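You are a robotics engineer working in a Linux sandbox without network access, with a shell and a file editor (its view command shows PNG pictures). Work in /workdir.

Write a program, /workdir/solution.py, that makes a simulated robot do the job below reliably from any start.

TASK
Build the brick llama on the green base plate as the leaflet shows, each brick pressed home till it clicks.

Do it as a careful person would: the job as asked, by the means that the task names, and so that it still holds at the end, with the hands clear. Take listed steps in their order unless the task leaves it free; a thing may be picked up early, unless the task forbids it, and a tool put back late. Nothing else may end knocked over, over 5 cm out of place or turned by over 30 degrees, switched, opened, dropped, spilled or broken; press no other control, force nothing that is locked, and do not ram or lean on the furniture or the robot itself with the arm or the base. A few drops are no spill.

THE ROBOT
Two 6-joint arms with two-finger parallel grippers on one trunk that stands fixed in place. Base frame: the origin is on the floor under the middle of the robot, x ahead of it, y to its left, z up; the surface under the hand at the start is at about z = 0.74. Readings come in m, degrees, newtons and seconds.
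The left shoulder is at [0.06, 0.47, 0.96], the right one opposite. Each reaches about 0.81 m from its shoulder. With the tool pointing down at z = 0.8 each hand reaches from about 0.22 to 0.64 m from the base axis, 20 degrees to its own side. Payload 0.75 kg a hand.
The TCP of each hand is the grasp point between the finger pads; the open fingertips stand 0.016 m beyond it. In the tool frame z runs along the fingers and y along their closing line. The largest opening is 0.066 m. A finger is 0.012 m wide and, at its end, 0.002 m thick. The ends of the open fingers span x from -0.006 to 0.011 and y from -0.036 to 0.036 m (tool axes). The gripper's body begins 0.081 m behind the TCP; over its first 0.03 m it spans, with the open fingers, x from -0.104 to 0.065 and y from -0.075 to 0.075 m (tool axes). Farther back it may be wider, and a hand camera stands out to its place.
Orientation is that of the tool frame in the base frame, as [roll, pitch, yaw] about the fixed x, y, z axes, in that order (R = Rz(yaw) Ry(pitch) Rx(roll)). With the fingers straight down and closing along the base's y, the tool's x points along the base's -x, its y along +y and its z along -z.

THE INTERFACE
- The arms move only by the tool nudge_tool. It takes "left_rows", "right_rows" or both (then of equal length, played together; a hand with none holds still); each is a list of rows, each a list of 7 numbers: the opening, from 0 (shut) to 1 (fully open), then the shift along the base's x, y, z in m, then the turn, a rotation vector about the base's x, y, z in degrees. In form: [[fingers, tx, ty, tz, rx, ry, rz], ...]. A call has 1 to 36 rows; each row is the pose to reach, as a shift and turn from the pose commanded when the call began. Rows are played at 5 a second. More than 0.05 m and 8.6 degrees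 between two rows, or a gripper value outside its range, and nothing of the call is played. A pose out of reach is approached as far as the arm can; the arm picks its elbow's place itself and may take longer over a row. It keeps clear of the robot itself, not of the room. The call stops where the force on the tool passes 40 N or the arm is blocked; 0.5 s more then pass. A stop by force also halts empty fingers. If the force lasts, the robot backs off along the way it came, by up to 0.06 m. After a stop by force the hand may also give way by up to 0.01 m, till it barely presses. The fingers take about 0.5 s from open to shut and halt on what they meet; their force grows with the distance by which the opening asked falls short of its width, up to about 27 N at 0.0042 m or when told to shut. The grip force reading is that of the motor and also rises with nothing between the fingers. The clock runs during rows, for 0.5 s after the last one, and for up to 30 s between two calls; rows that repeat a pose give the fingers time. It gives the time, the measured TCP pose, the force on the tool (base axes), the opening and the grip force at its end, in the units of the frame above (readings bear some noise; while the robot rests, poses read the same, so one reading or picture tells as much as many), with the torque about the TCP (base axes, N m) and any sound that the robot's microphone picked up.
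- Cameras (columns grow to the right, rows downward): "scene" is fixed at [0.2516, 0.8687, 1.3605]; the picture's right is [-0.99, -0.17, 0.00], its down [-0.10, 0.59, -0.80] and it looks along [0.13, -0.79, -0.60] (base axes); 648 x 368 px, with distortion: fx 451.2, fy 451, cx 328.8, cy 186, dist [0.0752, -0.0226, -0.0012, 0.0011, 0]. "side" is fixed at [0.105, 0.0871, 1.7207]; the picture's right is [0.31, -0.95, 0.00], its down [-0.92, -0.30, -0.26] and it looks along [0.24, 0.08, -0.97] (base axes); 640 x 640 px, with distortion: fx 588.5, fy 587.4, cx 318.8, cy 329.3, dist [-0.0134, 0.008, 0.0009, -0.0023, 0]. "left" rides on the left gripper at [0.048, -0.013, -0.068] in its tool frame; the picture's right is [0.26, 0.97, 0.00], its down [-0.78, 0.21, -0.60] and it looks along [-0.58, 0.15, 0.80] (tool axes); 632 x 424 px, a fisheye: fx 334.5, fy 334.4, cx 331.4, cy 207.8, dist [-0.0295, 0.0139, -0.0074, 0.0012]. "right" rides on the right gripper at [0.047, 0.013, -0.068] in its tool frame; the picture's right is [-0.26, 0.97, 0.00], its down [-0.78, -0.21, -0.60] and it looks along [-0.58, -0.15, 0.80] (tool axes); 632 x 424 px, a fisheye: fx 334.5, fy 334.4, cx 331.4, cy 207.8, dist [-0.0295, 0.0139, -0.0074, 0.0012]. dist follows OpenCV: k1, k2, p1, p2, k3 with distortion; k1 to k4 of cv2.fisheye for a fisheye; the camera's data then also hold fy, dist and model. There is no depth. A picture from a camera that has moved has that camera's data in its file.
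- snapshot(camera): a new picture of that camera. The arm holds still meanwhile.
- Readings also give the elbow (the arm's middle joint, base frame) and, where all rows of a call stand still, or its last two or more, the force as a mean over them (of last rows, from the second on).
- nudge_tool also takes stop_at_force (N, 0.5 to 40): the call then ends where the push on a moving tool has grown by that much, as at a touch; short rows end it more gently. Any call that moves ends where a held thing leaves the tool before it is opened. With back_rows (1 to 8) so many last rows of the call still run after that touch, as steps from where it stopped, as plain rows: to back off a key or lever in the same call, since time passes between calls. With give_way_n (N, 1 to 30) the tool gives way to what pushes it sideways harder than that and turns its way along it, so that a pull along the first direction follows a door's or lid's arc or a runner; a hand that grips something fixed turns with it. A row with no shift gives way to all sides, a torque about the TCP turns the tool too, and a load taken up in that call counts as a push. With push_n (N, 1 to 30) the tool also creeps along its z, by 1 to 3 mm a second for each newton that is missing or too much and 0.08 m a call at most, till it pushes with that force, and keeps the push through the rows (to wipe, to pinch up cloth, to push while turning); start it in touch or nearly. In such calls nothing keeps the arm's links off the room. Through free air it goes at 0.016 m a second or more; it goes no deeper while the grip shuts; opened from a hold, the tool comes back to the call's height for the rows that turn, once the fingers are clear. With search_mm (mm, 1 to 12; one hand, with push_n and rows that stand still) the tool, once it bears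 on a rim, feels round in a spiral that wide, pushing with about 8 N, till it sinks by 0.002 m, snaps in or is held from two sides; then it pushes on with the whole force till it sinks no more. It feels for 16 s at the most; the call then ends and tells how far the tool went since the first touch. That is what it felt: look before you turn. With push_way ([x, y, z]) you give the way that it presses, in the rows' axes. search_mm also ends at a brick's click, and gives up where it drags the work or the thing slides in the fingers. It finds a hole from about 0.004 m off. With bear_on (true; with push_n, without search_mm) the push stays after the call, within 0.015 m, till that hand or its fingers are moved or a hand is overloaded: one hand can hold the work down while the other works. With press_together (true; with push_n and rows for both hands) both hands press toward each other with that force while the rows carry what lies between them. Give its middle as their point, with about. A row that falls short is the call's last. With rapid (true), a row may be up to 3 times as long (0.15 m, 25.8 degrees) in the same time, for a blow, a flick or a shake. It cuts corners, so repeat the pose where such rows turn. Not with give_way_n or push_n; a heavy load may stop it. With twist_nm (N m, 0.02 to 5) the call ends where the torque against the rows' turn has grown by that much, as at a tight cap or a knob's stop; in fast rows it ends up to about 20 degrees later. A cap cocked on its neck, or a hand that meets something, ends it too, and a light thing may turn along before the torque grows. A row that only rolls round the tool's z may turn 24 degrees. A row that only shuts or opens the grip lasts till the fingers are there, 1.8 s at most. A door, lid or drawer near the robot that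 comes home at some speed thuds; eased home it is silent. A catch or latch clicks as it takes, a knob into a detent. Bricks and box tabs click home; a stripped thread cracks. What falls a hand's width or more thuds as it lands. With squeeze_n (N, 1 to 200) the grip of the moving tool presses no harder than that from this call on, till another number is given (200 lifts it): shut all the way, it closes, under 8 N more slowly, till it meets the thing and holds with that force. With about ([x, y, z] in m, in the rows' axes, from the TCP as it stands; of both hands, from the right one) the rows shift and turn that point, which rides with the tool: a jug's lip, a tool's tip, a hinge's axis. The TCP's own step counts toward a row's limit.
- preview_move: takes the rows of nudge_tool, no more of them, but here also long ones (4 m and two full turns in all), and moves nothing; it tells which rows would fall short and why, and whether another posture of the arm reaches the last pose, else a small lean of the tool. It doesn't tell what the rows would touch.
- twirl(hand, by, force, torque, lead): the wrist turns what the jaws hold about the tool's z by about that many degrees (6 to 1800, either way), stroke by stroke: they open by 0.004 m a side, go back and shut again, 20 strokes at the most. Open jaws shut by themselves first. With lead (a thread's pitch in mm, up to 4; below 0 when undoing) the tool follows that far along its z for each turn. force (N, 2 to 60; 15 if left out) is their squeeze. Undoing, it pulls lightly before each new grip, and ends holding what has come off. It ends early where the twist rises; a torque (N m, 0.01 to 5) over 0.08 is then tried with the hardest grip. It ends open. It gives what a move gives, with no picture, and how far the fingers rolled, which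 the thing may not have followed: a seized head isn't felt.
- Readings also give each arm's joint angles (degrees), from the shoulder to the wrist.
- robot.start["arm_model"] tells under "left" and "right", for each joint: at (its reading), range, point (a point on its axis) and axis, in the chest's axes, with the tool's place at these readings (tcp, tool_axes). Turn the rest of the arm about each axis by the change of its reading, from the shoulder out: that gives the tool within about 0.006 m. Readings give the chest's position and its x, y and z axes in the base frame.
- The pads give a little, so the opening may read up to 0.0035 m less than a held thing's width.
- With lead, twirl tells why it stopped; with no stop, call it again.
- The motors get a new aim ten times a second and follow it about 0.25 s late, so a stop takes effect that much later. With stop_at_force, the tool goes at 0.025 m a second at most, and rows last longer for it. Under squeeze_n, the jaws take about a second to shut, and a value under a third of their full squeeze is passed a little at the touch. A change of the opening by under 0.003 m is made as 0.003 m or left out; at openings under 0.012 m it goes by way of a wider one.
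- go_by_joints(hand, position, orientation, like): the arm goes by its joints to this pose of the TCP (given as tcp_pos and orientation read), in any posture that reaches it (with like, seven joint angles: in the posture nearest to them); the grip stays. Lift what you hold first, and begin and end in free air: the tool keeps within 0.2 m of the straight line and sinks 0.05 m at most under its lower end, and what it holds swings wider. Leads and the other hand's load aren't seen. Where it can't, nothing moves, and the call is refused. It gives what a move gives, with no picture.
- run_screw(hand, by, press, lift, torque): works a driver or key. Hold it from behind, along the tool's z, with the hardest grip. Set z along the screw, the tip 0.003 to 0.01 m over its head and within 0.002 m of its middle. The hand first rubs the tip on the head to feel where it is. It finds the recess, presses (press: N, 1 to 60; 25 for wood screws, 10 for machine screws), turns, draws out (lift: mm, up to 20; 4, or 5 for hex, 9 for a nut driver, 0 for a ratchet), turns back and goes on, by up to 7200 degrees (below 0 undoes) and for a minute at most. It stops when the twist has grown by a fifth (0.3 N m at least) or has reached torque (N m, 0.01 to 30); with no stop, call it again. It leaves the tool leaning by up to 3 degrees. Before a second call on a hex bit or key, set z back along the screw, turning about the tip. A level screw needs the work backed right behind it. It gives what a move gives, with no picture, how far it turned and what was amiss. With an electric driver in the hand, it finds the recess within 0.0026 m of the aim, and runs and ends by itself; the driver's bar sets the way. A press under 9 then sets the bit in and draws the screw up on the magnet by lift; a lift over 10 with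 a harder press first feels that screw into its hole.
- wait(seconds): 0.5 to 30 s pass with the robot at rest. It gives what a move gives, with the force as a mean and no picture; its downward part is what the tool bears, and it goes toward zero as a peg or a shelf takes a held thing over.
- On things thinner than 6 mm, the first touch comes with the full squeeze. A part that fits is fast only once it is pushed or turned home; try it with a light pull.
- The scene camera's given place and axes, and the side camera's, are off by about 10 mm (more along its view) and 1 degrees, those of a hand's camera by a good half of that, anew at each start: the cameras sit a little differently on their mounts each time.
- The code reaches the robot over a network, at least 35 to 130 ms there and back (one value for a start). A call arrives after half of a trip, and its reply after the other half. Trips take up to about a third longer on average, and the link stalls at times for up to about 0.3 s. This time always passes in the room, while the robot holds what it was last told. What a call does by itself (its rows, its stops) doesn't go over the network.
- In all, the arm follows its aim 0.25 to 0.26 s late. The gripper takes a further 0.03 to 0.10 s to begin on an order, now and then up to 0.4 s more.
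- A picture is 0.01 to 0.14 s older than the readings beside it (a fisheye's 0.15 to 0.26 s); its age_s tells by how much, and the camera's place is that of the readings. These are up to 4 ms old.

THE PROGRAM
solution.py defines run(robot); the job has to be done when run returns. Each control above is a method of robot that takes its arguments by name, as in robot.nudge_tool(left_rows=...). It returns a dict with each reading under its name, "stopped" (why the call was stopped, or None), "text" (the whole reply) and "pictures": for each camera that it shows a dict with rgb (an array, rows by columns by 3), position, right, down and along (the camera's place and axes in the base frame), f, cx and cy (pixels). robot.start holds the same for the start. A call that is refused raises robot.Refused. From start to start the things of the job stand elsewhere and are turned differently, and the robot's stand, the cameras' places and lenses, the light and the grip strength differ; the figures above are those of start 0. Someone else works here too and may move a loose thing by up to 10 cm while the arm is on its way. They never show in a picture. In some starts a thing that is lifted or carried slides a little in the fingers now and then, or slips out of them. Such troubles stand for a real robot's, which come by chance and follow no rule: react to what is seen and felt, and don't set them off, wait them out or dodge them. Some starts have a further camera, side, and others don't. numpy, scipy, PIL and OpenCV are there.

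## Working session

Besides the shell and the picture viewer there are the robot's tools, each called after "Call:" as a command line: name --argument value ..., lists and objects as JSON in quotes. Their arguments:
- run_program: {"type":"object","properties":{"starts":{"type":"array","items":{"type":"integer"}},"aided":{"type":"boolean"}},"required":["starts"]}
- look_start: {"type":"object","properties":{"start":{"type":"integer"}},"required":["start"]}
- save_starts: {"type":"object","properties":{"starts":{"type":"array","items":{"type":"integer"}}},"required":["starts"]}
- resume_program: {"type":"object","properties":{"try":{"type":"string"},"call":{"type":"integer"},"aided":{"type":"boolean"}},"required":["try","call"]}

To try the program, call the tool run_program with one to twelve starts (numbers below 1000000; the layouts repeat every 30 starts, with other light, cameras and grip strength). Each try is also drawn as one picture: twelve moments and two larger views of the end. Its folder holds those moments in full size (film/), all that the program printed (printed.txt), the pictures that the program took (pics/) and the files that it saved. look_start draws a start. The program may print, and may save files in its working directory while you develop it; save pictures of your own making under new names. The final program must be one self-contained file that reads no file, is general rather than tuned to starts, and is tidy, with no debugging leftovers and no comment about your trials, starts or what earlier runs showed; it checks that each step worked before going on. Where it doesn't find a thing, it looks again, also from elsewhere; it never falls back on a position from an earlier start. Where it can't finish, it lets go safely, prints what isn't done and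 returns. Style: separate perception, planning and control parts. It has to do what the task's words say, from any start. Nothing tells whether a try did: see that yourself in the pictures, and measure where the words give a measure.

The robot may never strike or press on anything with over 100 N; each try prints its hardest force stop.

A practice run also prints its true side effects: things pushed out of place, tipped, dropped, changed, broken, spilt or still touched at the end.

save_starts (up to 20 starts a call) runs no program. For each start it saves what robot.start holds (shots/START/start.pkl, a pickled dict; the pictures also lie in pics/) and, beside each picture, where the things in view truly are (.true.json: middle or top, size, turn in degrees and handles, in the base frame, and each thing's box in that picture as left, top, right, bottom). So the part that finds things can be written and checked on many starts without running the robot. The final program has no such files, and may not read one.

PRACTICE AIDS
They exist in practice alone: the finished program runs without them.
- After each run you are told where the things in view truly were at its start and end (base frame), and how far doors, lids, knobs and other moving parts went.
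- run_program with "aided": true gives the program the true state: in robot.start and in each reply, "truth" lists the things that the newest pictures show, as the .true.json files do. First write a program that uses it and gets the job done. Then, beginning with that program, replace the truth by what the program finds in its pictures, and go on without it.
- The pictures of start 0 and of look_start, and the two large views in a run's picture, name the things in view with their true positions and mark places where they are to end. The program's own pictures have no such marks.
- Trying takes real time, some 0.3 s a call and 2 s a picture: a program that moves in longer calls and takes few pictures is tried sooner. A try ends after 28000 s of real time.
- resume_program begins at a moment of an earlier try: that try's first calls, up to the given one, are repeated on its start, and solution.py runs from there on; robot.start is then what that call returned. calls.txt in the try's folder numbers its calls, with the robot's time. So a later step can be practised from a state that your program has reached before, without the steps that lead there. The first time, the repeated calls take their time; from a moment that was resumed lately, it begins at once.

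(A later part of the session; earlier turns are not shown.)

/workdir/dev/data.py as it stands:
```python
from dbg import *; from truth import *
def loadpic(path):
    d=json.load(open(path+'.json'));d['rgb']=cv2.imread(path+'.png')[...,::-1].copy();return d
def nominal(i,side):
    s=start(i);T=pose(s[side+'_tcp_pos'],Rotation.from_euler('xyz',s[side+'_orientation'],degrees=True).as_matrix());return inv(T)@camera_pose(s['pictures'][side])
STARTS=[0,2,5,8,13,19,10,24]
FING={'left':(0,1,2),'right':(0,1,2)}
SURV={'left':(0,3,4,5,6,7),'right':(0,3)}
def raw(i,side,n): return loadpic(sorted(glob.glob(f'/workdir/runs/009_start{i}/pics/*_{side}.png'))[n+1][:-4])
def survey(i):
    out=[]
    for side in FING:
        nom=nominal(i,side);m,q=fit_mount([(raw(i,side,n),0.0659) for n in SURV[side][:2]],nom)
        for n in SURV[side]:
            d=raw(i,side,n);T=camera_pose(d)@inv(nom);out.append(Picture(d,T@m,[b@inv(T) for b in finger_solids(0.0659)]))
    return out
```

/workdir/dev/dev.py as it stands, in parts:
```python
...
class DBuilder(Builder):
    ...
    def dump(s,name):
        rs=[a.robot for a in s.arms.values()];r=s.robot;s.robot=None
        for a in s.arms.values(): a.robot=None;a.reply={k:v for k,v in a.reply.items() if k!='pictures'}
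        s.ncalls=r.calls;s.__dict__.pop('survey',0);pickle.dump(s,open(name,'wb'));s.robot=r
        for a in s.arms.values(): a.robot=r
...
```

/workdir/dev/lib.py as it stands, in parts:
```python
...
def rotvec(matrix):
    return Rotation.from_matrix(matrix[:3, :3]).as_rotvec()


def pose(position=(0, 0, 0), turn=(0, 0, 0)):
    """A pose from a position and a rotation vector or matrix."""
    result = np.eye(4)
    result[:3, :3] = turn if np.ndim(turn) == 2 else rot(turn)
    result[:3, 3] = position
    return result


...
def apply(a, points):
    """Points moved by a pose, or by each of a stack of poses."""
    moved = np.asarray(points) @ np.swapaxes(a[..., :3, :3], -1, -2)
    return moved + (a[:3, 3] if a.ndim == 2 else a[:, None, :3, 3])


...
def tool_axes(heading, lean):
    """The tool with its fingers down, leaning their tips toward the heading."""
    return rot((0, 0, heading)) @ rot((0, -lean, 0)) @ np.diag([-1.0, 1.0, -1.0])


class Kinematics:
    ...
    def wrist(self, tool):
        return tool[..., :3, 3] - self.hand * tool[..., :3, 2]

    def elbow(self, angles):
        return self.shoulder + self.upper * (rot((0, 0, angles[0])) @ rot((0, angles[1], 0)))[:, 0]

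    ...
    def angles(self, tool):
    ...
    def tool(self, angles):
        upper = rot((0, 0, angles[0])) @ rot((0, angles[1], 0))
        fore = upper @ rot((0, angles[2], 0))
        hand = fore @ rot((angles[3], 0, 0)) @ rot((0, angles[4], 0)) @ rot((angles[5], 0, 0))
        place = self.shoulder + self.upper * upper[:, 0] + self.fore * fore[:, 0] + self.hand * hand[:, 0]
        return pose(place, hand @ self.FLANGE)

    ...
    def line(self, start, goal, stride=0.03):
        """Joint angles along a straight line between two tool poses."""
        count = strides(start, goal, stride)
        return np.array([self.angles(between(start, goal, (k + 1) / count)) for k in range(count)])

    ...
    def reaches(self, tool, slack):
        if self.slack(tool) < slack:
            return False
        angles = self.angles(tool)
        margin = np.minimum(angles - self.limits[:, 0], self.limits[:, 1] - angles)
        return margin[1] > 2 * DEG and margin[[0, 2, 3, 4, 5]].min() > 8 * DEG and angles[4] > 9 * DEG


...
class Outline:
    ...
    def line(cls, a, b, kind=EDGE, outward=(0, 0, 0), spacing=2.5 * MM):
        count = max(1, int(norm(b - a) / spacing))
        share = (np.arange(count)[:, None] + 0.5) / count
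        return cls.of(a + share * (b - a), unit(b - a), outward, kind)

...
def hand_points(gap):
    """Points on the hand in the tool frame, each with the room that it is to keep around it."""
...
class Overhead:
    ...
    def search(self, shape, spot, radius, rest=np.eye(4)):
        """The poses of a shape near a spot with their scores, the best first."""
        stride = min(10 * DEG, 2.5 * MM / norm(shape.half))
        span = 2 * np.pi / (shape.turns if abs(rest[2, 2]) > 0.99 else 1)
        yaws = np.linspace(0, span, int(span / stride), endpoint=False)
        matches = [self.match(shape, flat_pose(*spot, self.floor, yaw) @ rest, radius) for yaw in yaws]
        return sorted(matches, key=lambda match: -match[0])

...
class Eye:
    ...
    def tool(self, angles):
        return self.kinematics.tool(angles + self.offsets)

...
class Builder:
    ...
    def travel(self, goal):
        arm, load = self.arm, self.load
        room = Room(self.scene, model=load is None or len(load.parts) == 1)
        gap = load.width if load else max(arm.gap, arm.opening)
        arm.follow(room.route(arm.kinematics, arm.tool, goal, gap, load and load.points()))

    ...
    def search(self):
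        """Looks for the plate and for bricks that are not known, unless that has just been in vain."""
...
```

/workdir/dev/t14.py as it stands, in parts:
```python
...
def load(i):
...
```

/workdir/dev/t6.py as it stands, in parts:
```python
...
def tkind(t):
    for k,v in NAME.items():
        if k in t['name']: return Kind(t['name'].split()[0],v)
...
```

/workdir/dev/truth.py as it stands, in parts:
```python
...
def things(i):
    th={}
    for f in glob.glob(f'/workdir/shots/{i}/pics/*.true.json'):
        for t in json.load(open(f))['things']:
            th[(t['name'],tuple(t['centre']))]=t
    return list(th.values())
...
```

View /workdir/v/b.png

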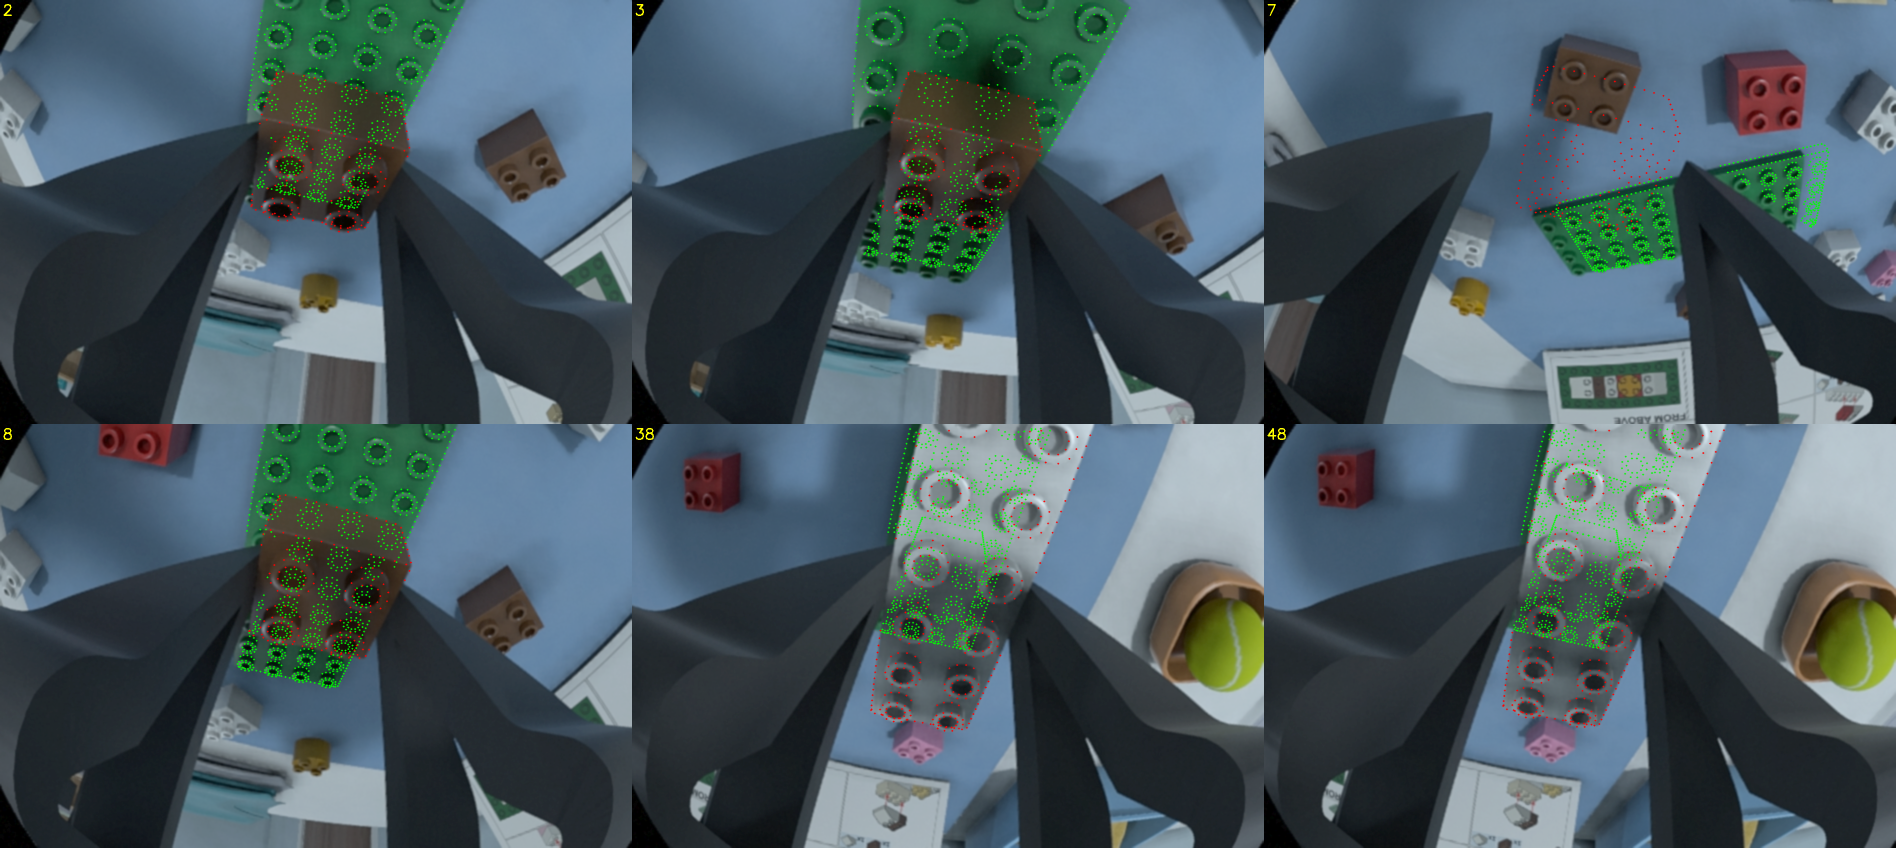

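View /workdir/v/a.png

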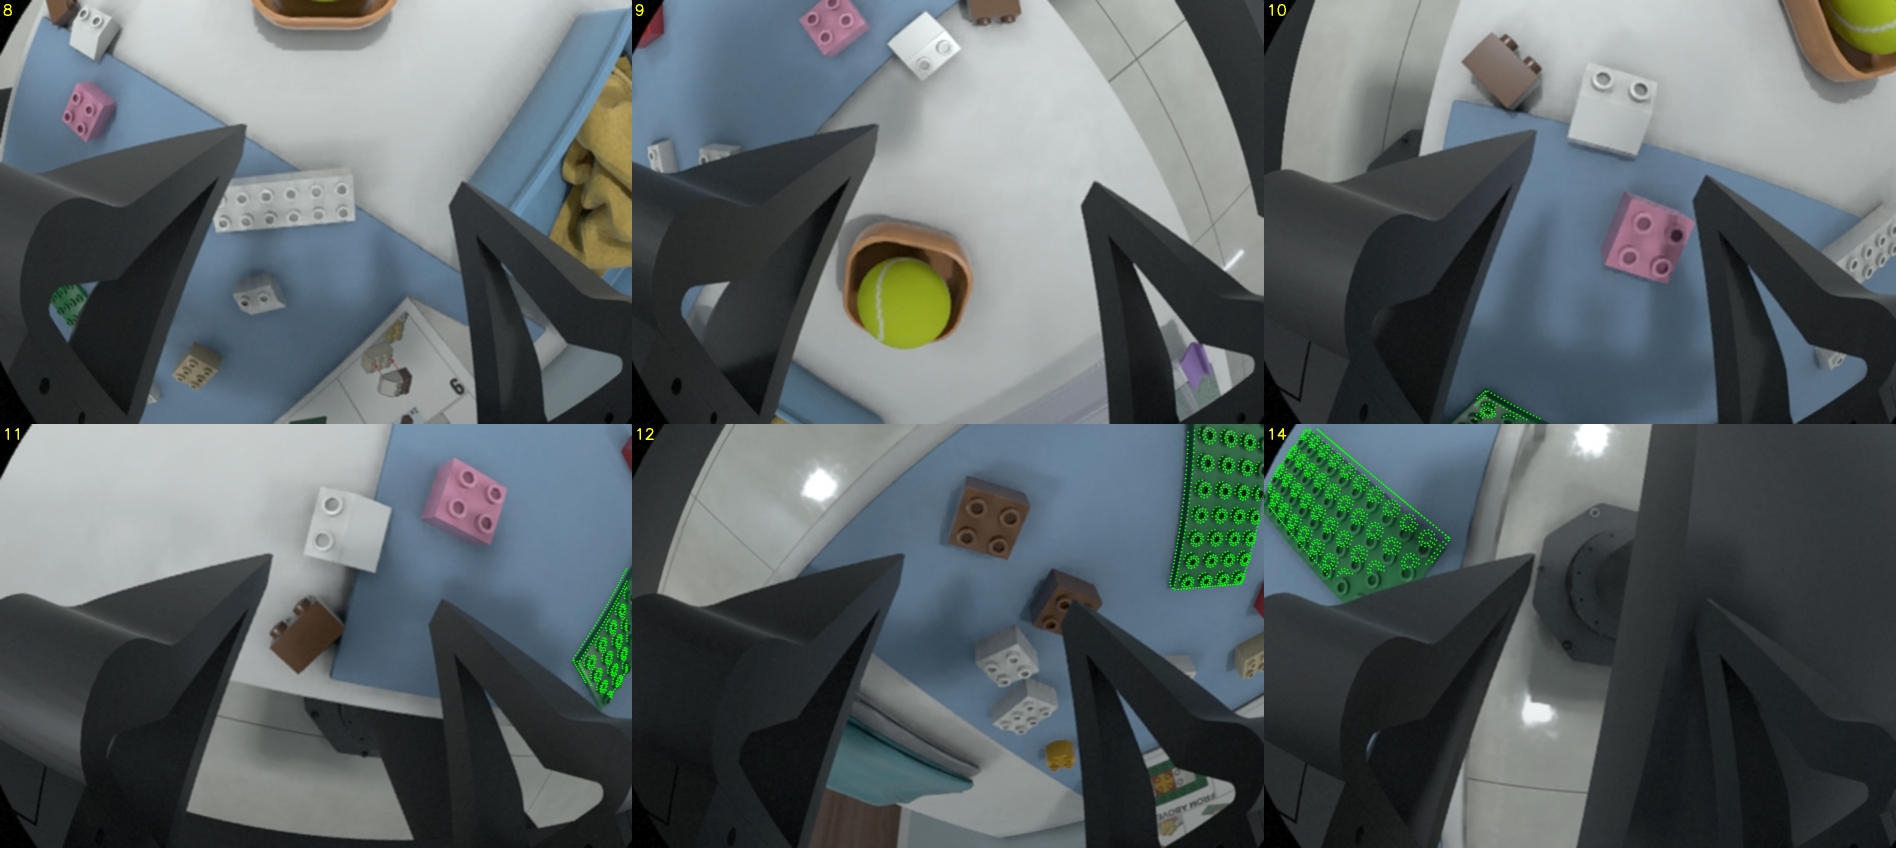

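```bash
cd /workdir; cat > dev/t30.py <<'E'
from dev import *
L=pickle.load(open('/workdir/runs/%s/log.pkl'%sys.argv[1],'rb'))
lo,hi=int(sys.argv[2]),int(sys.argv[3])
np.set_printoptions(precision=1,suppress=True,linewidth=200)
k=0
for e in L:
    if e['kind']=='pic': 
        if lo<=k<=hi: print('  pic',e['n'])
        continue
    k+=1
    if lo<=k<=hi: print(k,e['side'],len(e['aims']),'aim',e['aims'][-1]/DEG,'a-aim',(e['a']-e['aims'][-1])/DEG,'tool',e['tool'][:3,3]*1e3,'F',e['F'],'gap %.1f'%(e['gap']*1e3),e.get('land',''),'REACH' if 'out of reach' in e['text'] else '')
E
cd dev; python3 t30.py 027_start13 28 52; grep -n "" ../runs/027_start13/calls.txt | sed -n 48,60p | cut -c1-250; cat t6.py | head -30; cat truth.py
```

```text
28 left 13 aim [-41.5 -30.9  36.3  -2.4  90.  -34.8] a-aim [-0.4 -0.2  1.9  0.4 -1.   0.1] tool [454.8 111.8 885.7] F [-8.4, 7.7, -1.4] gap 66.0  
  pic 6
29 left 11 aim [-39.9 -30.1  36.7  12.9  75.7 -55.1] a-aim [-0.1  0.3  0.9 -0.1 -0.3  0.2] tool [535.  134.4 876.7] F [1.1, -1.5, 1.3] gap 66.0  
  pic 7
30 left 21 aim [-22.2 -44.3  57.9  15.7  82.3  52.3] a-aim [-0.2  2.6 -0.4 -0.3  0.1  0.2] tool [526.3 337.7 889.3] F [6.2, -2.5, -2.2] gap 66.0  
  pic 8
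31 left 22 aim [-13.9 -73.3 106.3  -8.1  64.5 -36.6] a-aim [-0.4  1.8 -0.4  0.3  0.3  0.1] tool [352.8 367.5 888.1] F [5.3, -2.1, -1.0] gap 66.0  
  pic 9
32 left 26 aim [-46.9 -55.1  99.   22.9  62.6  39. ] a-aim [ 0.3  0.1  0.7 -0.2  0.1 -0.1] tool [334.5 279.5 818. ] F [-4.4, 3.6, 1.6] gap 51.0  
  pic 10
33 left 21 aim [-47.  -78.5 135.   54.   20.6  95.2] a-aim [ 0.   1.2 -0.6 -2.5  0.8  2.3] tool [300.8 309.3 823.6] F [2.9, -3.3, -2.2] gap 51.0  
  pic 11
34 left 15 aim [-42.  -62.  131.3  86.5  13.   65.2] a-aim [ -1.7  -5.3   2.3 -11.    1.8   9.2] tool [316.  311.3 785.3] F [-3.4, 1.9, 2.5] gap 44.9 (False, array([-9. ,  0.7, 19.6])) REACH
35 left 3 aim [-42.3 -62.4 131.7  86.2  13.3  65.6] a-aim [ -1.4  -5.    1.9 -10.9   1.4   9.1] tool [316.2 310.8 785.5] F [-2.1, 1.1, 2.0] gap 51.0  
36 left 7 aim [-43.6 -77.9 132.1  49.6  20.3 101.7] a-aim [-1.3 -3.3  0.9 -4.8  3.2  2.9] tool [310.4 311.2 844.3] F [0.1, 2.1, -4.1] gap 51.0  
37 left 25 aim [-68.2 -28.6  42.5   5.9  65.6  -8. ] a-aim [-0.4  0.4 -3.   0.2  5.  -1.2] tool [298.6 -65.1 848.9] F [-4.3, 10.6, -0.4] gap 51.0  
  pic 12
38 left 15 aim [-67.7 -21.7  40.8   5.8  60.2  -7.5] a-aim [-0.8 -0.7 -1.2  0.2  4.2 -1.8] tool [301.7 -71.3 791.1] F [-3.2, 7.6, 1.4] gap 51.0 (False, array([-6. , -1.8, 20.1])) 
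39 left 3 aim [-67.9 -22.   40.5   5.8  60.6  -7.8] a-aim [-0.4 -0.3 -1.1 -0.   3.9 -1.4] tool [301.9 -71.4 790.3] F [-3.9, 9.4, 1.2] gap 57.1  
40 left 27 aim [ -62.2  -34.2   38.4   -8.    71.4 -123.2] a-aim [-0.1  1.1  0.6 -1.1  0.5 -0.5] tool [314.6 -65.4 906.5] F [4.6, -9.0, -0.9] gap 66.0  
  pic 13
41 left 17 aim [-61.2 -71.3 127.4 -64.5  14.4 -80.5] a-aim [-0.4  0.8 -5.3  5.2  5.4 -6.1] tool [194.4 112.4 847.4] F [1.2, -4.8, -2.5] gap 52.0  REACH
  pic 14
42 left 53 aim [-68.6 -30.2  46.    6.9  63.8 171.5] a-aim [-0.4  2.4 -7.5 -1.9  2.3  1.2] tool [298.3 -86.1 852.5] F [-4.5, 10.9, -1.0] gap 52.0  
  pic 15
43 left 17 aim [-67.7 -23.5  44.8   5.6  57.6 172.4] a-aim [-0.4  2.  -6.7 -2.   2.2  1.7] tool [305.9 -92.3 792.9] F [-4.8, 11.2, 0.8] gap 52.0 (False, array([  1.5, -27.7,  22.6])) 
44 left 3 aim [-67.9 -23.2  44.4   5.3  58.  172.7] a-aim [-0.3  1.8 -6.7 -1.7  2.   1.4] tool [306.2 -92.8 792.9] F [-4.4, 9.8, 1.1] gap 58.1  
45 left 7 aim [-68.  -27.4  35.1   3.7  65.1 173.9] a-aim [ -0.1   6.  -11.8  -1.8   3.8   1.2] tool [ 313.5 -123.3  872.7] F [-2.1, 6.9, -2.3] gap 58.1  
46 left 31 aim [-67.7 -32.   34.    4.2  83.8   8.7] a-aim [ -0.5  17.6 -31.1  -3.3  -6.3 166.5] tool [ 318.4 -144.5  913.2] F [-1.7, 3.5, 0.1] gap 66.0  REACH
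  pic 16
47 left 49 aim [ -61.7  -31.    33.    -9.3   76.5 -113.2] a-aim [ -6.6  17.1 -29.4  10.7   2.6 267.6] tool [ 316.1 -137.8  901.4] F [-0.7, 3.7, -0.4] gap 66.0  REACH
  pic 17
48 left 33 aim [-62.6 -37.3  44.    2.   83.7 -20.9] a-aim [ -5.7  23.4 -40.4  -0.6  -4.6 175.3] tool [ 316.1 -137.8  901.4] F [-0.7, 3.7, -0.4] gap 66.0  REACH
48:48 271.7 s nudge_tool
49:49 271.8 s snapshot
50:50 290.1 s nudge_tool
51:51 290.1 s snapshot
52:52 302.4 s nudge_tool
53:53 302.5 s snapshot
54:54 307.4 s nudge_tool
55:55 308.7 s nudge_tool
56:56 310.7 s nudge_tool
57:57 318.8 s nudge_tool
58:58 318.9 s snapshot
59:59 323.5 s nudge_tool
60:60 324.8 s nudge_tool
from data import *; import time
NAME={'two-by-two sloped':'slope','two-by-two':'2x2','two-by-three':'2x3','two-by-six':'2x6','one-by-two':'1x2','round':'round','base plate':'plate'}
def tkind(t):
    for k,v in NAME.items():
        if k in t['name']: return Kind(t['name'].split()[0],v)
def body(shape): 
    g=grid(*[np.linspace(-1,1,n) for n in(5,5)],np.linspace(0.2,1,3))*np.r_[shape.half-0.003,shape.height-0.001];return g[(g@shape.planes[:,:3].T+shape.planes[:,3]<-0.0005).all(1)]
if __name__=='__main__':
  rows=[]
  for i in range(30):
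    st=start(i);tr=[(tkind(t),t) for t in things(i) if tkind(t)]
    from t3 import spic
    for p in ([spic(i,'left'),spic(i,'right')]+(survey(i)[::2] if i in STARTS else [])):
        c=p.eye[:2,3];O=Overhead(p,np.maximum(c-[0.15,0.25],AREA[0]),np.minimum(c+[0.3,0.25],AREA[1]))
        px=O.image[O.clear][::7];lg=np.log(px+8);blue=lg[:,2]-lg[:,0];mat=np.median(px[(blue>0.25)&(lg[:,2]-lg[:,1]>0.1)],0)
        for k,t in tr:
            T=tpose(t)
            if t['tilt']>3 or not p.shows(apply(T,k.shape.corners),0.006).all() or norm(T[:2,3]-c)>0.22: continue
            ms=[O.match(k.shape,T@flat_pose(0,0,0,a*DEG),0.026) for a in(-6,-3,0,3,6)];s,T=max(ms,key=lambda m:m[0])
            f=fit_outline([(p,k.shape.outline)],T,spread(3,8,3,4),(4,3,2,2))
            rows.append((i,str(k),f.quality(),norm(T[:3,3]-p.eye[:3,3]),np.median(sample(p.image,p.project(apply(f.place,body(k.shape)))),0),mat))
  pickle.dump(rows,open('col.pkl','wb'))
  for c in('white','beige','pink','brown','red','yellow','green'):
    R=[r for r in rows if r[1].startswith(c)];v=np.array([np.log(r[4]+8)-np.log(r[5]+8) for r in R]);f=np.c_[v[:,0]-v[:,1],v[:,2]-v[:,1],v[:,1]]
    print(c,len(R),'q',np.percentile([r[2] for r in R],[5,50,95]),'rel',np.percentile(f,[3,50,97],axis=0).T.ravel(),'rgb',np.median([r[4] for r in R],0))
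  m=np.log(np.array([r[5] for r in rows])+8);print('mat',np.percentile(np.c_[m[:,0]-m[:,1],m[:,2]-m[:,1],np.exp(m[:,1])],[0,3,50,97,100],axis=0).T)
import json,glob,pickle,numpy as np
def things(i):
    th={}
    for f in glob.glob(f'/workdir/shots/{i}/pics/*.true.json'):
        for t in json.load(open(f))['things']:
            th[(t['name'],tuple(t['centre']))]=t
    return list(th.values())
def start(i): return pickle.load(open(f'/workdir/shots/{i}/start.pkl','rb'))
```

```bash
cd /workdir; cat > solution.py <<'E'
import sys; sys.path.insert(0,'/workdir/dev')
from dev import *
def run(robot):
    b=DBuilder(robot);b.scene.heights[:]=BOARD_Z
    rng=np.random.default_rng(0);res=[]
    for side in('left','right'):
        b.use(side);arm=b.arm;K=arm.kinematics;s=1 if side=='left' else -1
        b.travel(pose((0.42,0.25*s,0.92),tool_axes(0,0)))
        before=K.tool(arm.aim);n=0
        while n<(500 if side=='left' else 100):
            T=pose((rng.uniform(0.17,0.36),s*rng.uniform(-0.2,0.58),rng.uniform(0.76,1.0)),tool_axes(rng.uniform(-np.pi,np.pi),rng.uniform(-45,45)*DEG))
            if not K.reaches(T,0.002): continue
            n+=1
            ps=[K.tool(a) for a in np.linspace(arm.aim,K.angles(T),9)[1:]]
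            rows=[[1,*(p-before)[:3,3],*rotvec(p[:3,:3]@before[:3,:3].T)/DEG] for p in ps]
            try: t=robot.preview_move(**{side+'_rows':rows})['text']
            except robot.Refused as e: t='REF '+str(e)
            res.append((side,T,ps,t))
    pickle.dump((res,{k:a.kinematics for k,a in b.arms.items()}),open('prev.pkl','wb'))
    for r in res[:6]: print(r[3][:400])
E
```

```text
(no output)
```

Call:
run_program --starts '[0]'

```text
start 0: the program ran to its end; ended at 47 s after 604 calls; force stops 0; side effects: none; picture: runs/028_start0/film.png
truly, at the start (base frame, m): green base plate middle [0.509, 0.143, 0.751], turned 171.0 degrees; brown two-by-two brick middle [0.399, 0.068, 0.758], turned -172.0 degrees; brown two-by-two brick middle [0.36, 0.121, 0.758], turned 7.0 degrees; white two-by-two brick middle [0.282, -0.053, 0.758], turned 20.0 degrees; white two-by-two brick middle [0.461, -0.059, 0.758], turned -169.0 degrees; white two-by-six brick middle [0.484, 0.274, 0.758], turned 88.0 degrees; white two-by-two sloped brick middle [0.341, 0.238, 0.758], turned -89.0 degrees; red two-by-two brick middle [0.568, 0.225, 0.758], turned -22.0 degrees; white two-by-three brick middle [0.566, -0.081, 0.758], turned 69.0 degrees; yellow round brick middle [0.287, 0.06, 0.758], turned -114.0 degrees; pink two-by-two brick middle [0.331, 0.294, 0.758], turned 152.0 degrees; white two-by-two brick middle [0.431, 0.406, 0.756], turned 171.0 degrees; beige two-by-three brick middle [0.567, 0.008, 0.758], turned 119.0 degrees; white two-by-two sloped brick middle [0.273, 0.419, 0.752], turned 176.0 degrees; brown one-by-two brick middle [0.413, 0.325, 0.758], turned -163.0 degrees; folded teal t-shirt middle [0.455, -0.24,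 0.771], turned -89.0 degrees
truly, at the end (base frame, m): green base plate middle [0.509, 0.143, 0.751], turned 171.0 degrees; brown two-by-two brick middle [0.399, 0.068, 0.758], turned -172.0 degrees; brown two-by-two brick middle [0.36, 0.121, 0.758], turned 7.0 degrees; white two-by-two brick middle [0.282, -0.053, 0.758], turned 20.0 degrees; white two-by-two brick middle [0.461, -0.059, 0.758], turned -169.0 degrees; white two-by-six brick middle [0.484, 0.274, 0.758], turned 88.0 degrees; white two-by-two sloped brick middle [0.341, 0.238, 0.758], turned -89.0 degrees; red two-by-two brick middle [0.568, 0.225, 0.758], turned -22.0 degrees; white two-by-three brick middle [0.566, -0.081, 0.758], turned 69.0 degrees; yellow round brick middle [0.287, 0.06, 0.758], turned -114.0 degrees; pink two-by-two brick middle [0.331, 0.294, 0.758], turned 152.0 degrees; white two-by-two brick middle [0.431, 0.406, 0.756], turned 171.0 degrees; beige two-by-three brick middle [0.567, 0.008, 0.758], turned 119.0 degrees; white two-by-two sloped brick middle [0.273, 0.419, 0.752], turned 176.0 degrees; brown one-by-two brick middle [0.413, 0.325, 0.758], turned -163.0 degrees; folded teal t-shirt middle [0.455, -0.24, 0.771], turned -89.0 degrees
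every row is in reach
every row is in reach
every row is in reach
every row is in reach
every row is in reach
left hand would fall short: row 8 (row 8: joint 6 at its end (1 is at the shoulder); short by 0.004 m and 43.0 degrees; another posture of the arm reaches the last pose)
```

```bash
cd /workdir/dev; cat > t31.py <<'E'
from dev import *
import re
res,Ks=pickle.load(open('/workdir/runs/028_start0/prev.pkl','rb'))
np.set_printoptions(precision=0,suppress=True,linewidth=200)
print(Counter(re.sub(r'[\d.]+|left|right','',r[3])[:150] for r in res).most_common(12))
print(Ks['left'].limits/DEG,Ks['right'].limits/DEG)
k=0
for side,T,ps,t in res:
    if 'joint' in t or 'stretch' in t:
        k+=1
        if k<12: print(side,Ks[side].angles(T)/DEG,t[:150])
E
python3 t31.py
```

```text
[('every row is in reach', 475), (" hand would fall short: row  (row : the arm would meet the robot's body; short by  m and  degrees; no clear posture reaches the last pose from here)", 26), (" hand would fall short: row  (row : the arm would meet the robot's body; short by  m and  degrees; no clear posture reaches the last pose from here; i", 25), (' hand would fall short: row ,  (row : joint  at its end ( is at the shoulder); short by  m and  degrees; another posture of the arm reaches the last p', 22), (" hand would fall short: row ,  (row : the arm would meet the robot's body; short by  m and  degrees; no clear posture reaches the last pose from here)", 21), (' hand would fall short: row  (row : joint  at its end ( is at the shoulder); short by  m and  degrees; another posture of the arm reaches the last pos', 20), (' hand would fall short: row ,  (row : joint  at its end ( is at the shoulder); short by  m and  degrees; no clear posture reaches the last pose from h', 4), (" hand would fall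 short: row , ,  (row : the arm would meet the robot's body; short by  m and  degrees; no clear posture reaches the last pose from her", 3), (" hand would fall short: row  (row : the arm would meet the robot's body; short by  m and  degrees; another posture of the arm reaches the last pose)", 2), (" hand would fall short: row , , ,  (row : the arm would meet the robot's body; short by  m and  degrees; no clear posture reaches the last pose from h", 1), (" hand would fall short: row  (row : the arm can't take that pose from this posture; short by  m and  degrees; another posture of the arm reaches the l", 1)]
[[-175.  175.]
 [-183.   -9.]
 [  -9.  167.]
 [-175.  175.]
 [-105.  126.]
 [-175.  175.]] [[-175.  175.]
 [-183.   -9.]
 [  -9.  167.]
 [-175.  175.]
 [-105.  126.]
 [-175.  175.]]
left [-65. -87. 105.  10.  62. 135.] left hand would fall short: row 8 (row 8: joint 6 at its end (1 is at the shoulder); short by 0.004 m and 43.0 degrees; another posture of the arm rea
left [-46. -97. 110.   2.  74. 152.] left hand would fall short: row 8 (row 8: joint 6 at its end (1 is at the shoulder); short by 0.003 m and 31.0 degrees; another posture of the arm rea
left [-73. -53.  66.  17.  63. 129.] left hand would fall short: row 7, 8 (row 7: joint 6 at its end (1 is at the shoulder); short by 0.01 m and 66.0 degrees; another posture of the arm r
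left [-53. -55.  85. -17.  79. 142.] left hand would fall short: row 8 (row 8: joint 6 at its end (1 is at the shoulder); short by 0.005 m and 48.0 degrees; another posture of the arm rea
left [-70. -51.  56.  -0.  85. 153.] left hand would fall short: row 7, 8 (row 7: joint 6 at its end (1 is at the shoulder); short by 0.009 m and 54.0 degrees; another posture of the arm 
left [-49. -79. 101.  12.  60. 127.] left hand would fall short: row 8 (row 8: joint 6 at its end (1 is at the shoulder); short by 0.003 m and 51.0 degrees; another posture of the arm rea
left [-73. -31.  41.  -4.  92. 161.] left hand would fall short: row 7, 8 (row 7: joint 6 at its end (1 is at the shoulder); short by 0.009 m and 48.0 degrees; another posture of the arm 
left [ -29. -103.  143.    4.   44.  155.] left hand would fall short: row 8 (row 8: joint 6 at its end (1 is at the shoulder); short by 0.003 m and 26.0 degrees; another posture of the arm rea
left [-78. -41.  35.  14.  83. 131.] left hand would fall short: row 7, 8 (row 7: joint 6 at its end (1 is at the shoulder); short by 0.012 m and 68.0 degrees; another posture of the arm 
left [-77. -23.  41.   7.  66. 133.] left hand would fall short: row 7, 8 (row 7: joint 6 at its end (1 is at the shoulder); short by 0.013 m and 68.0 degrees; no clear posture reaches th
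left [-57. -42.  83.  -2.  51. 137.] left hand would fall short: row 8 (row 8: joint 6 at its end (1 is at the shoulder); short by 0.006 m and 48.0 degrees; another posture of the arm rea
```

```bash
cd /workdir/dev; cat > t31.py <<'E'
from dev import *
import re
res,Ks=pickle.load(open('/workdir/runs/028_start0/prev.pkl','rb'))
np.set_printoptions(precision=0,suppress=True,linewidth=200)
import matplotlib
E
cat > t31.py <<'E'
from dev import *
import re
res,Ks=pickle.load(open('/workdir/runs/028_start0/prev.pkl','rb'))
np.set_printoptions(precision=0,suppress=True,linewidth=200)
rows=[]
for side,T,ps,t in res:
    if 'joint 6' in t or 'take that' in t: continue
    K=Ks[side];s=1 if side=='left' else -1
    bad='body' in t
    m=re.search(r'short by ([\d.]+)',t)
    P=apply(T,hand_points(0.066)[0]);i=P[:,0].argmin()
    q=K.angles(T)
    rows.append((bad,float(m.group(1))*1e3 if m else 0,*(P[i]*[1,s,1]*1e3),*(K.wrist(T)*[1,s,1]*1e3),*(K.elbow(q)*[1,s,1]*1e3),*(q/DEG),*(T[:3,3]*[1,s,1]*1e3)))
R=np.array(rows)
img=np.full((900,1500,3),255,np.uint8)
for r in R:
    c=(0,0,255) if r[0] else (0,160,0)
    cv2.circle(img,(int(r[2]*1.5),int(800-r[3]*1.2)),3,c,-1)
    cv2.circle(img,(500+int(r[5]*1.2),int(800-r[6]*1.2)),3,c,-1)
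    cv2.circle(img,(1000+int(r[17]*1.2),int(800-r[18]*1.2)),3,c,-1)
for x in range(0,400,50):
    for o,k in((0,1.5),(500,1.2),(1000,1.2)): cv2.line(img,(o+int(x*k),0),(o+int(x*k),900),(200,200,200));cv2.putText(img,str(x),(o+int(x*k),15),0,.4,(0,0,0))
for y in range(0,700,100): cv2.line(img,(0,int(800-y*1.2)),(1500,int(800-y*1.2)),(200,200,200));cv2.putText(img,str(y),(0,int(800-y*1.2)),0,.4,(0,0,0))
cv2.imwrite('/workdir/v/a.png',img)
B=R[R[:,0]>0];B=B[np.argsort(-B[:,2])]
print(B[:25,1:])
E
python3 t31.py
```

```text
[[  10.  167.  457.  834.  316.  477.  993.  160.  473. 1249.    2.  -71.  130.  -13.   70.  -11.  196.  430.  840.]
 [  13.  166.  295.  804.  301.  208.  951.  188.  331. 1200.  -47.  -52.  108.   -1.   78.   -1.  203.  308.  808.]
 [   6.  153.  414.  880.  228.  400.  960.  152.  431. 1249.  -23.  -71.  145.   55.   32. -149.  250.  484.  781.]
 [  13.  151.  575.  914.  228.  557.  991.  111.  496. 1260.   27.  -79.  143.  -22.   34.  133.  231.  512.  797.]
 [   9.  148.  167.  892.  255.  222.  983.  150.  356. 1229.   52.  -62.  117.   52.   32.   74.  218.  136.  806.]
 [   6.  147.   75.  869.  242.   91.  996.  145.  294. 1195.  -64.  -50.   92.  -15.   49.  -81.  208.   74.  800.]
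 [  21.  145.  222.  911.  267.  216.  999.  148.  362. 1232.  -51.  -63.  114.   -5.   68.   -6.  194.  281.  825.]
 [  31.  145.  -21.  866.  275.  -40.  939.  170.  208. 1072.  -67.  -22.   48.  -14.   99.  -21.  187.   44.  781.]
 [  24.  143.  404.  849.  241.  375.  960.  158.  419. 1245.  -28.  -69.  141.  -26.   28.  -36.  202.  350.  766.]
 [   9.  142.   76.  913.  219.   79.  992.  135.  286. 1192.  -68.  -49.   91.   -8.   28.   17.  233.    9.  805.]
 [  20.  142.  384.  849.  233.  369.  978.  132.  428. 1254.  -30.  -74.  141.   -1.   32.   -3.  204.  384.  781.]
 [  11.  141.  -59.  868.  207.  -98.  948.  135.  182. 1030.   75.  -13.   29.  -19.   91.  132.  256.  -29.  767.]
 [  14.  141.  499.  896.  214.  526.  974.  124.  494. 1258.   20.  -77.  148.  -60.   50.  -24.  229.  390.  829.]
 [  25.  140.  -26.  895.  216.  -23.  975.  138.  225. 1125.  -72.  -33.   63.  -16.   31.   27.  219. -125.  803.]
 [   6.  140.  203.  904.  206.  206.  971.  131.  342. 1228.  -61.  -61.  120.    9.   26.  -43.  227.  196.  773.]
 [   5.  140.  -97.  867.  241.  -83.  988.  150.  195. 1057.  -72.  -19.   32.  -13.   83.  -62.  193.  -76.  794.]
 [   8.  139.  113.  919.  208.  158.  992.  126.  331. 1224.  -65.  -60.  110.    6.   34.  -35.  226.  146.  794.]
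 [  17.  137.  -26.  874.  223.    7.  993.  139.  246. 1153.   71.  -39.   71.    4.   62.   34.  207.   18.  794.]
 [  19.  135.  348.  885.  225.  385. 1000.   97.  451. 1263.  -27.  -82.  143.  -21.   28.  -82.  215.  352.  803.]
 [  11.  135.  656.  937.  199.  630.  931.  160.  585. 1225.   49.  -60.  139.  -62.   43.  -16.  267.  525.  776.]
 [  18.  135.  518.  949.  256.  541. 1035.   76.  476. 1265.   20.  -87.  137.  -15.   68.  -19.  189.  464.  863.]
 [  12.  133.  171.  861.  213.  172.  998.  126.  342. 1229.  -63.  -62.  112.   -6.   40.  -79.  201.  167.  799.]
 [  29.  132.  524.  865.  235.  563.  967.  146.  516. 1250.   28.  -71.  142.  -19.   38.  -19.  205.  501.  780.]
 [  15.  131.  128.  860.  222.  222.  934.  156.  322. 1209.  -57.  -55.  121. -103.   24.  -40.  204.  103.  775.]
 [  11.  130.  219.  903.  248.  313.  961.  158.  387. 1237.  -40.  -65.  132.  -53.   35.  137.  190.  242.  783.]]
```

View /workdir/v/a.png

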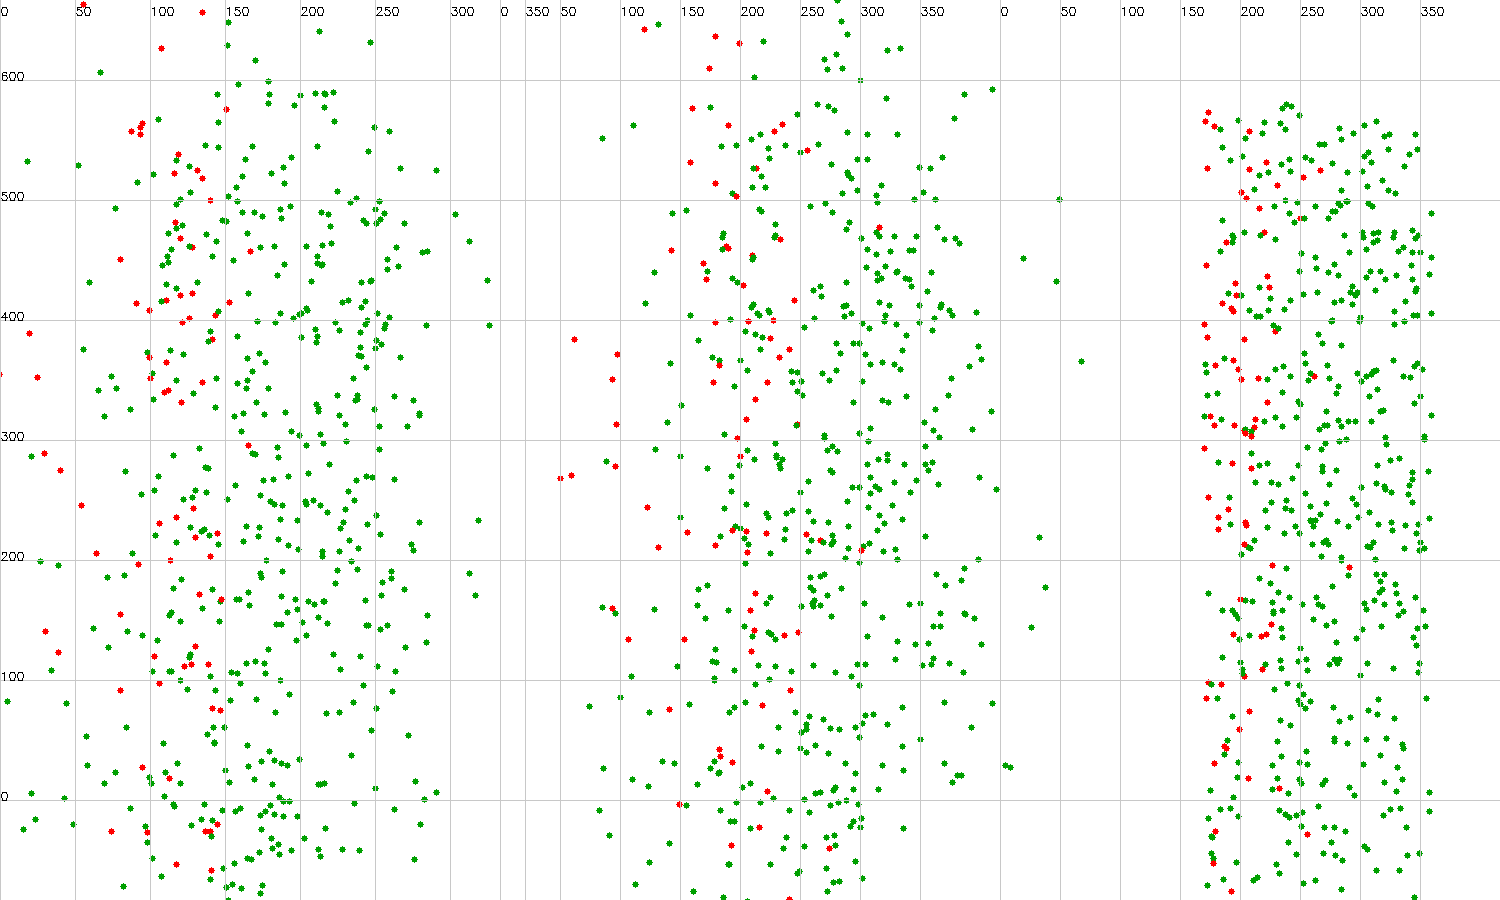

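```bash
cd /workdir/dev; cat > t32.py <<'E'
from dev import *
np.set_printoptions(precision=0,suppress=True,linewidth=200)
res,Ks=pickle.load(open('/workdir/runs/028_start0/prev.pkl','rb'));K=Ks['left']
L=[e for e in pickle.load(open('/workdir/runs/027_start13/log.pkl','rb')) if e['kind']=='move']
for k in (32,33,40):
    print(k+1,np.array([apply(K.tool(a),hand_points(0.066)[0])[:,0].min()*1e3 for a in L[k]['aims']]))
for a in L[33]['aims']: print(a/DEG,K.tool(a)[:3,3]*1e3)
import glob
print(sorted(glob.glob('/workdir/runs/027_start1/state*')))
from truth import things
for i in range(30):
    print(i,[(str(tkind(t)),(np.array(t['centre'])*1e3).round(),t['tilt']) for t in things(i) if tkind(t) and (abs(t['centre'][2]-0.758)>0.0011 or t['tilt']>2) and 'plate' not in t['name']],[(t['centre'][2],t['tilt']) for t in things(i) if 'plate' in t['name'] and t['tilt']>0])
E
python3 t32.py; cat sim.py
```

```text
33 [254. 254. 252. 245. 240. 235. 229. 217. 205. 194. 185. 177. 170. 164. 155. 144. 144. 144. 144. 144. 144.]
34 [144. 147. 150. 154. 157. 160. 163. 163. 163. 164. 165. 167. 168. 170. 170.]
41 [229. 229. 228. 213. 198. 183. 169. 156. 143. 131. 120. 107. 107. 107. 107. 107. 107.]
[-47. -77. 135.  52.  21.  97.] [301. 296. 825.]
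[-46. -75. 135.  57.  19.  93.] [304. 296. 815.]
[-46. -75. 134.  57.  19.  93.] [308. 292. 817.]
[-45. -72. 134.  62.  17.  87.] [311. 292. 807.]
[-45. -70. 134.  69.  16.  80.] [314. 292. 797.]
[-44. -67. 133.  77.  15.  73.] [317. 292. 787.]
[-43. -65. 133.  86.  14.  64.] [320. 292. 777.]
[-43. -65. 133.  86.  14.  64.] [320. 292. 777.]
[-43. -65. 133.  86.  14.  64.] [320. 292. 777.]
[-43. -65. 133.  86.  14.  64.] [320. 292. 776.]
[-43. -64. 132.  86.  14.  65.] [321. 292. 774.]
[-42. -63. 132.  86.  13.  65.] [322. 292. 771.]
[-42. -63. 132.  86.  13.  65.] [324. 292. 769.]
[-42. -62. 131.  87.  13.  65.] [325. 292. 766.]
[-42. -62. 131.  87.  13.  65.] [325. 292. 766.]
['/workdir/runs/027_start1/state_029.pkl', '/workdir/runs/027_start1/state_044.pkl', '/workdir/runs/027_start1/state_054.pkl', '/workdir/runs/027_start1/state_072.pkl', '/workdir/runs/027_start1/state_083.pkl', '/workdir/runs/027_start1/state_094.pkl', '/workdir/runs/027_start1/state_120.pkl', '/workdir/runs/027_start1/state_136.pkl', '/workdir/runs/027_start1/state_152.pkl', '/workdir/runs/027_start1/state_178.pkl', '/workdir/runs/027_start1/state_222.pkl', '/workdir/runs/027_start1/state_274.pkl', '/workdir/runs/027_start1/state_300.pkl', '/workdir/runs/027_start1/state_311.pkl', '/workdir/runs/027_start1/state_314.pkl', '/workdir/runs/027_start1/state_356.pkl', '/workdir/runs/027_start1/state_408.pkl', '/workdir/runs/027_start1/state_426.pkl', '/workdir/runs/027_start1/state_459.pkl']
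0 [('white 2x2', array([431., 406., 756.]), 16), ('white slope', array([273., 419., 752.]), 0)] []
1 [] []
2 [('brown 1x2', array([284., 269., 752.]), 0)] []
3 [] []
4 [] []
5 [('red 2x2', array([355., 420., 755.]), 8), ('pink 2x2', array([426., 408., 756.]), 13), ('beige 2x3', array([ 348., -119.,  755.]), 8)] []
6 [('brown 1x2', array([398., 268., 755.]), 13)] []
7 [] []
8 [('red 2x2', array([486., 404., 757.]), 15), ('brown 1x2', array([323., 419., 752.]), 0)] []
9 [('white 2x6', array([421., 366., 756.]), 8)] []
10 [('white 2x6', array([358., 360., 757.]), 6)] []
11 [('white 2x3', array([ 302., -136.,  757.]), 15)] []
12 [('yellow round', array([ 282., -138.,  756.]), 19)] []
13 [('white slope', array([339., 310., 755.]), 15), ('brown 1x2', array([287., 318., 748.]), 90)] []
14 [('white 2x6', array([355., 258., 757.]), 7)] []
15 [('white slope', array([511., 408., 756.]), 12)] []
16 [('red 2x2', array([338., 257., 756.]), 13)] []
17 [] []
18 [] []
19 [('brown 1x2', array([396., 469., 752.]), 0)] []
20 [('red 2x2', array([446., 316., 755.]), 10)] []
21 [('white slope', array([505., 261., 756.]), 13)] []
22 [] []
23 [] []
24 [] []
25 [('white slope', array([320., 317., 755.]), 12)] []
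26 [('brown 2x2', array([ 300., -189.,  756.]), 17), ('red 2x2', array([391., 322., 757.]), 16)] []
27 [('white slope', array([423., 308., 756.]), 15)] []
28 [] []
29 [] []
from t6 import *
def truth_scene(i):
    sc=Scene();tr=[(tkind(t),t) for t in things(i) if tkind(t)]
    sc.loose=[Thing(k,level_pose(t),evidence=50) for k,t in tr if k!=PLATE];sc.plate=[level_pose(t) for k,t in tr if k==PLATE][0]
    P=np.array([t['centre'][:2] for k,t in tr]);b=BOARDS.get(i)
    x0,yc=b
    sc.board=np.insert(hull_planes(grid([x0,x0+0.33],[yc-0.25,yc+0.25])),2,0,axis=1);sc.leaflet_x=x0+0.40
    xs,ys=(np.arange(a,b+0.05,sc.CELL) for a,b in AREA.T);C=grid(xs,ys,[0]);sc.heights=np.where((abs(C[:,1]-yc+0.015)<0.285),BOARD_Z,np.where(C[:,1]>yc,BULKY_Z,CLOTH_Z)).reshape(len(xs),-1);return sc
BOARDS=pickle.load(open('/workdir/dev/boards.pkl','rb'))
def level_pose(t): return flat_pose(*t['centre'][:2],BOARD_Z,np.radians(t['yaw']))
def simulate(i,verbose=False):
    sc=truth_scene(i);K={s:Kinematics(start(i),s) for s in('left','right')};pl=Planner(sc,K);out='';t0=time.time();n=0
    while sc.to_do and n<45:
        m=pl.next_move();n+=1
        if m is None: out+=' STUCK %s'%sc.to_do[0].kind;break
        tag=m.side[0]+('%d'%round(m.grasp.lean/DEG) if m.grasp.lean else '')+('s%d'%round(m.grasp.skew/DEG) if m.grasp.skew else '')
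        if m.brick is None: sc.plate=m.goal@inv(m.step.place);out+=' [PLATE %s %s %d]'%(tag,np.round(sc.plate[:2,3],2),yaw_of(sc.plate)/DEG)
        elif m.step: sc.loose.remove(m.brick);sc.built.append(m.step);out+=' '+tag.upper()
        else: m.brick.place=m.goal;out+=' (%s)'%tag
    print(i,n,'%.0fs'%(time.time()-t0),out,flush=True);return sc,pl
if __name__=='__main__':
    for i in map(int,sys.argv[1:]): simulate(i)
```

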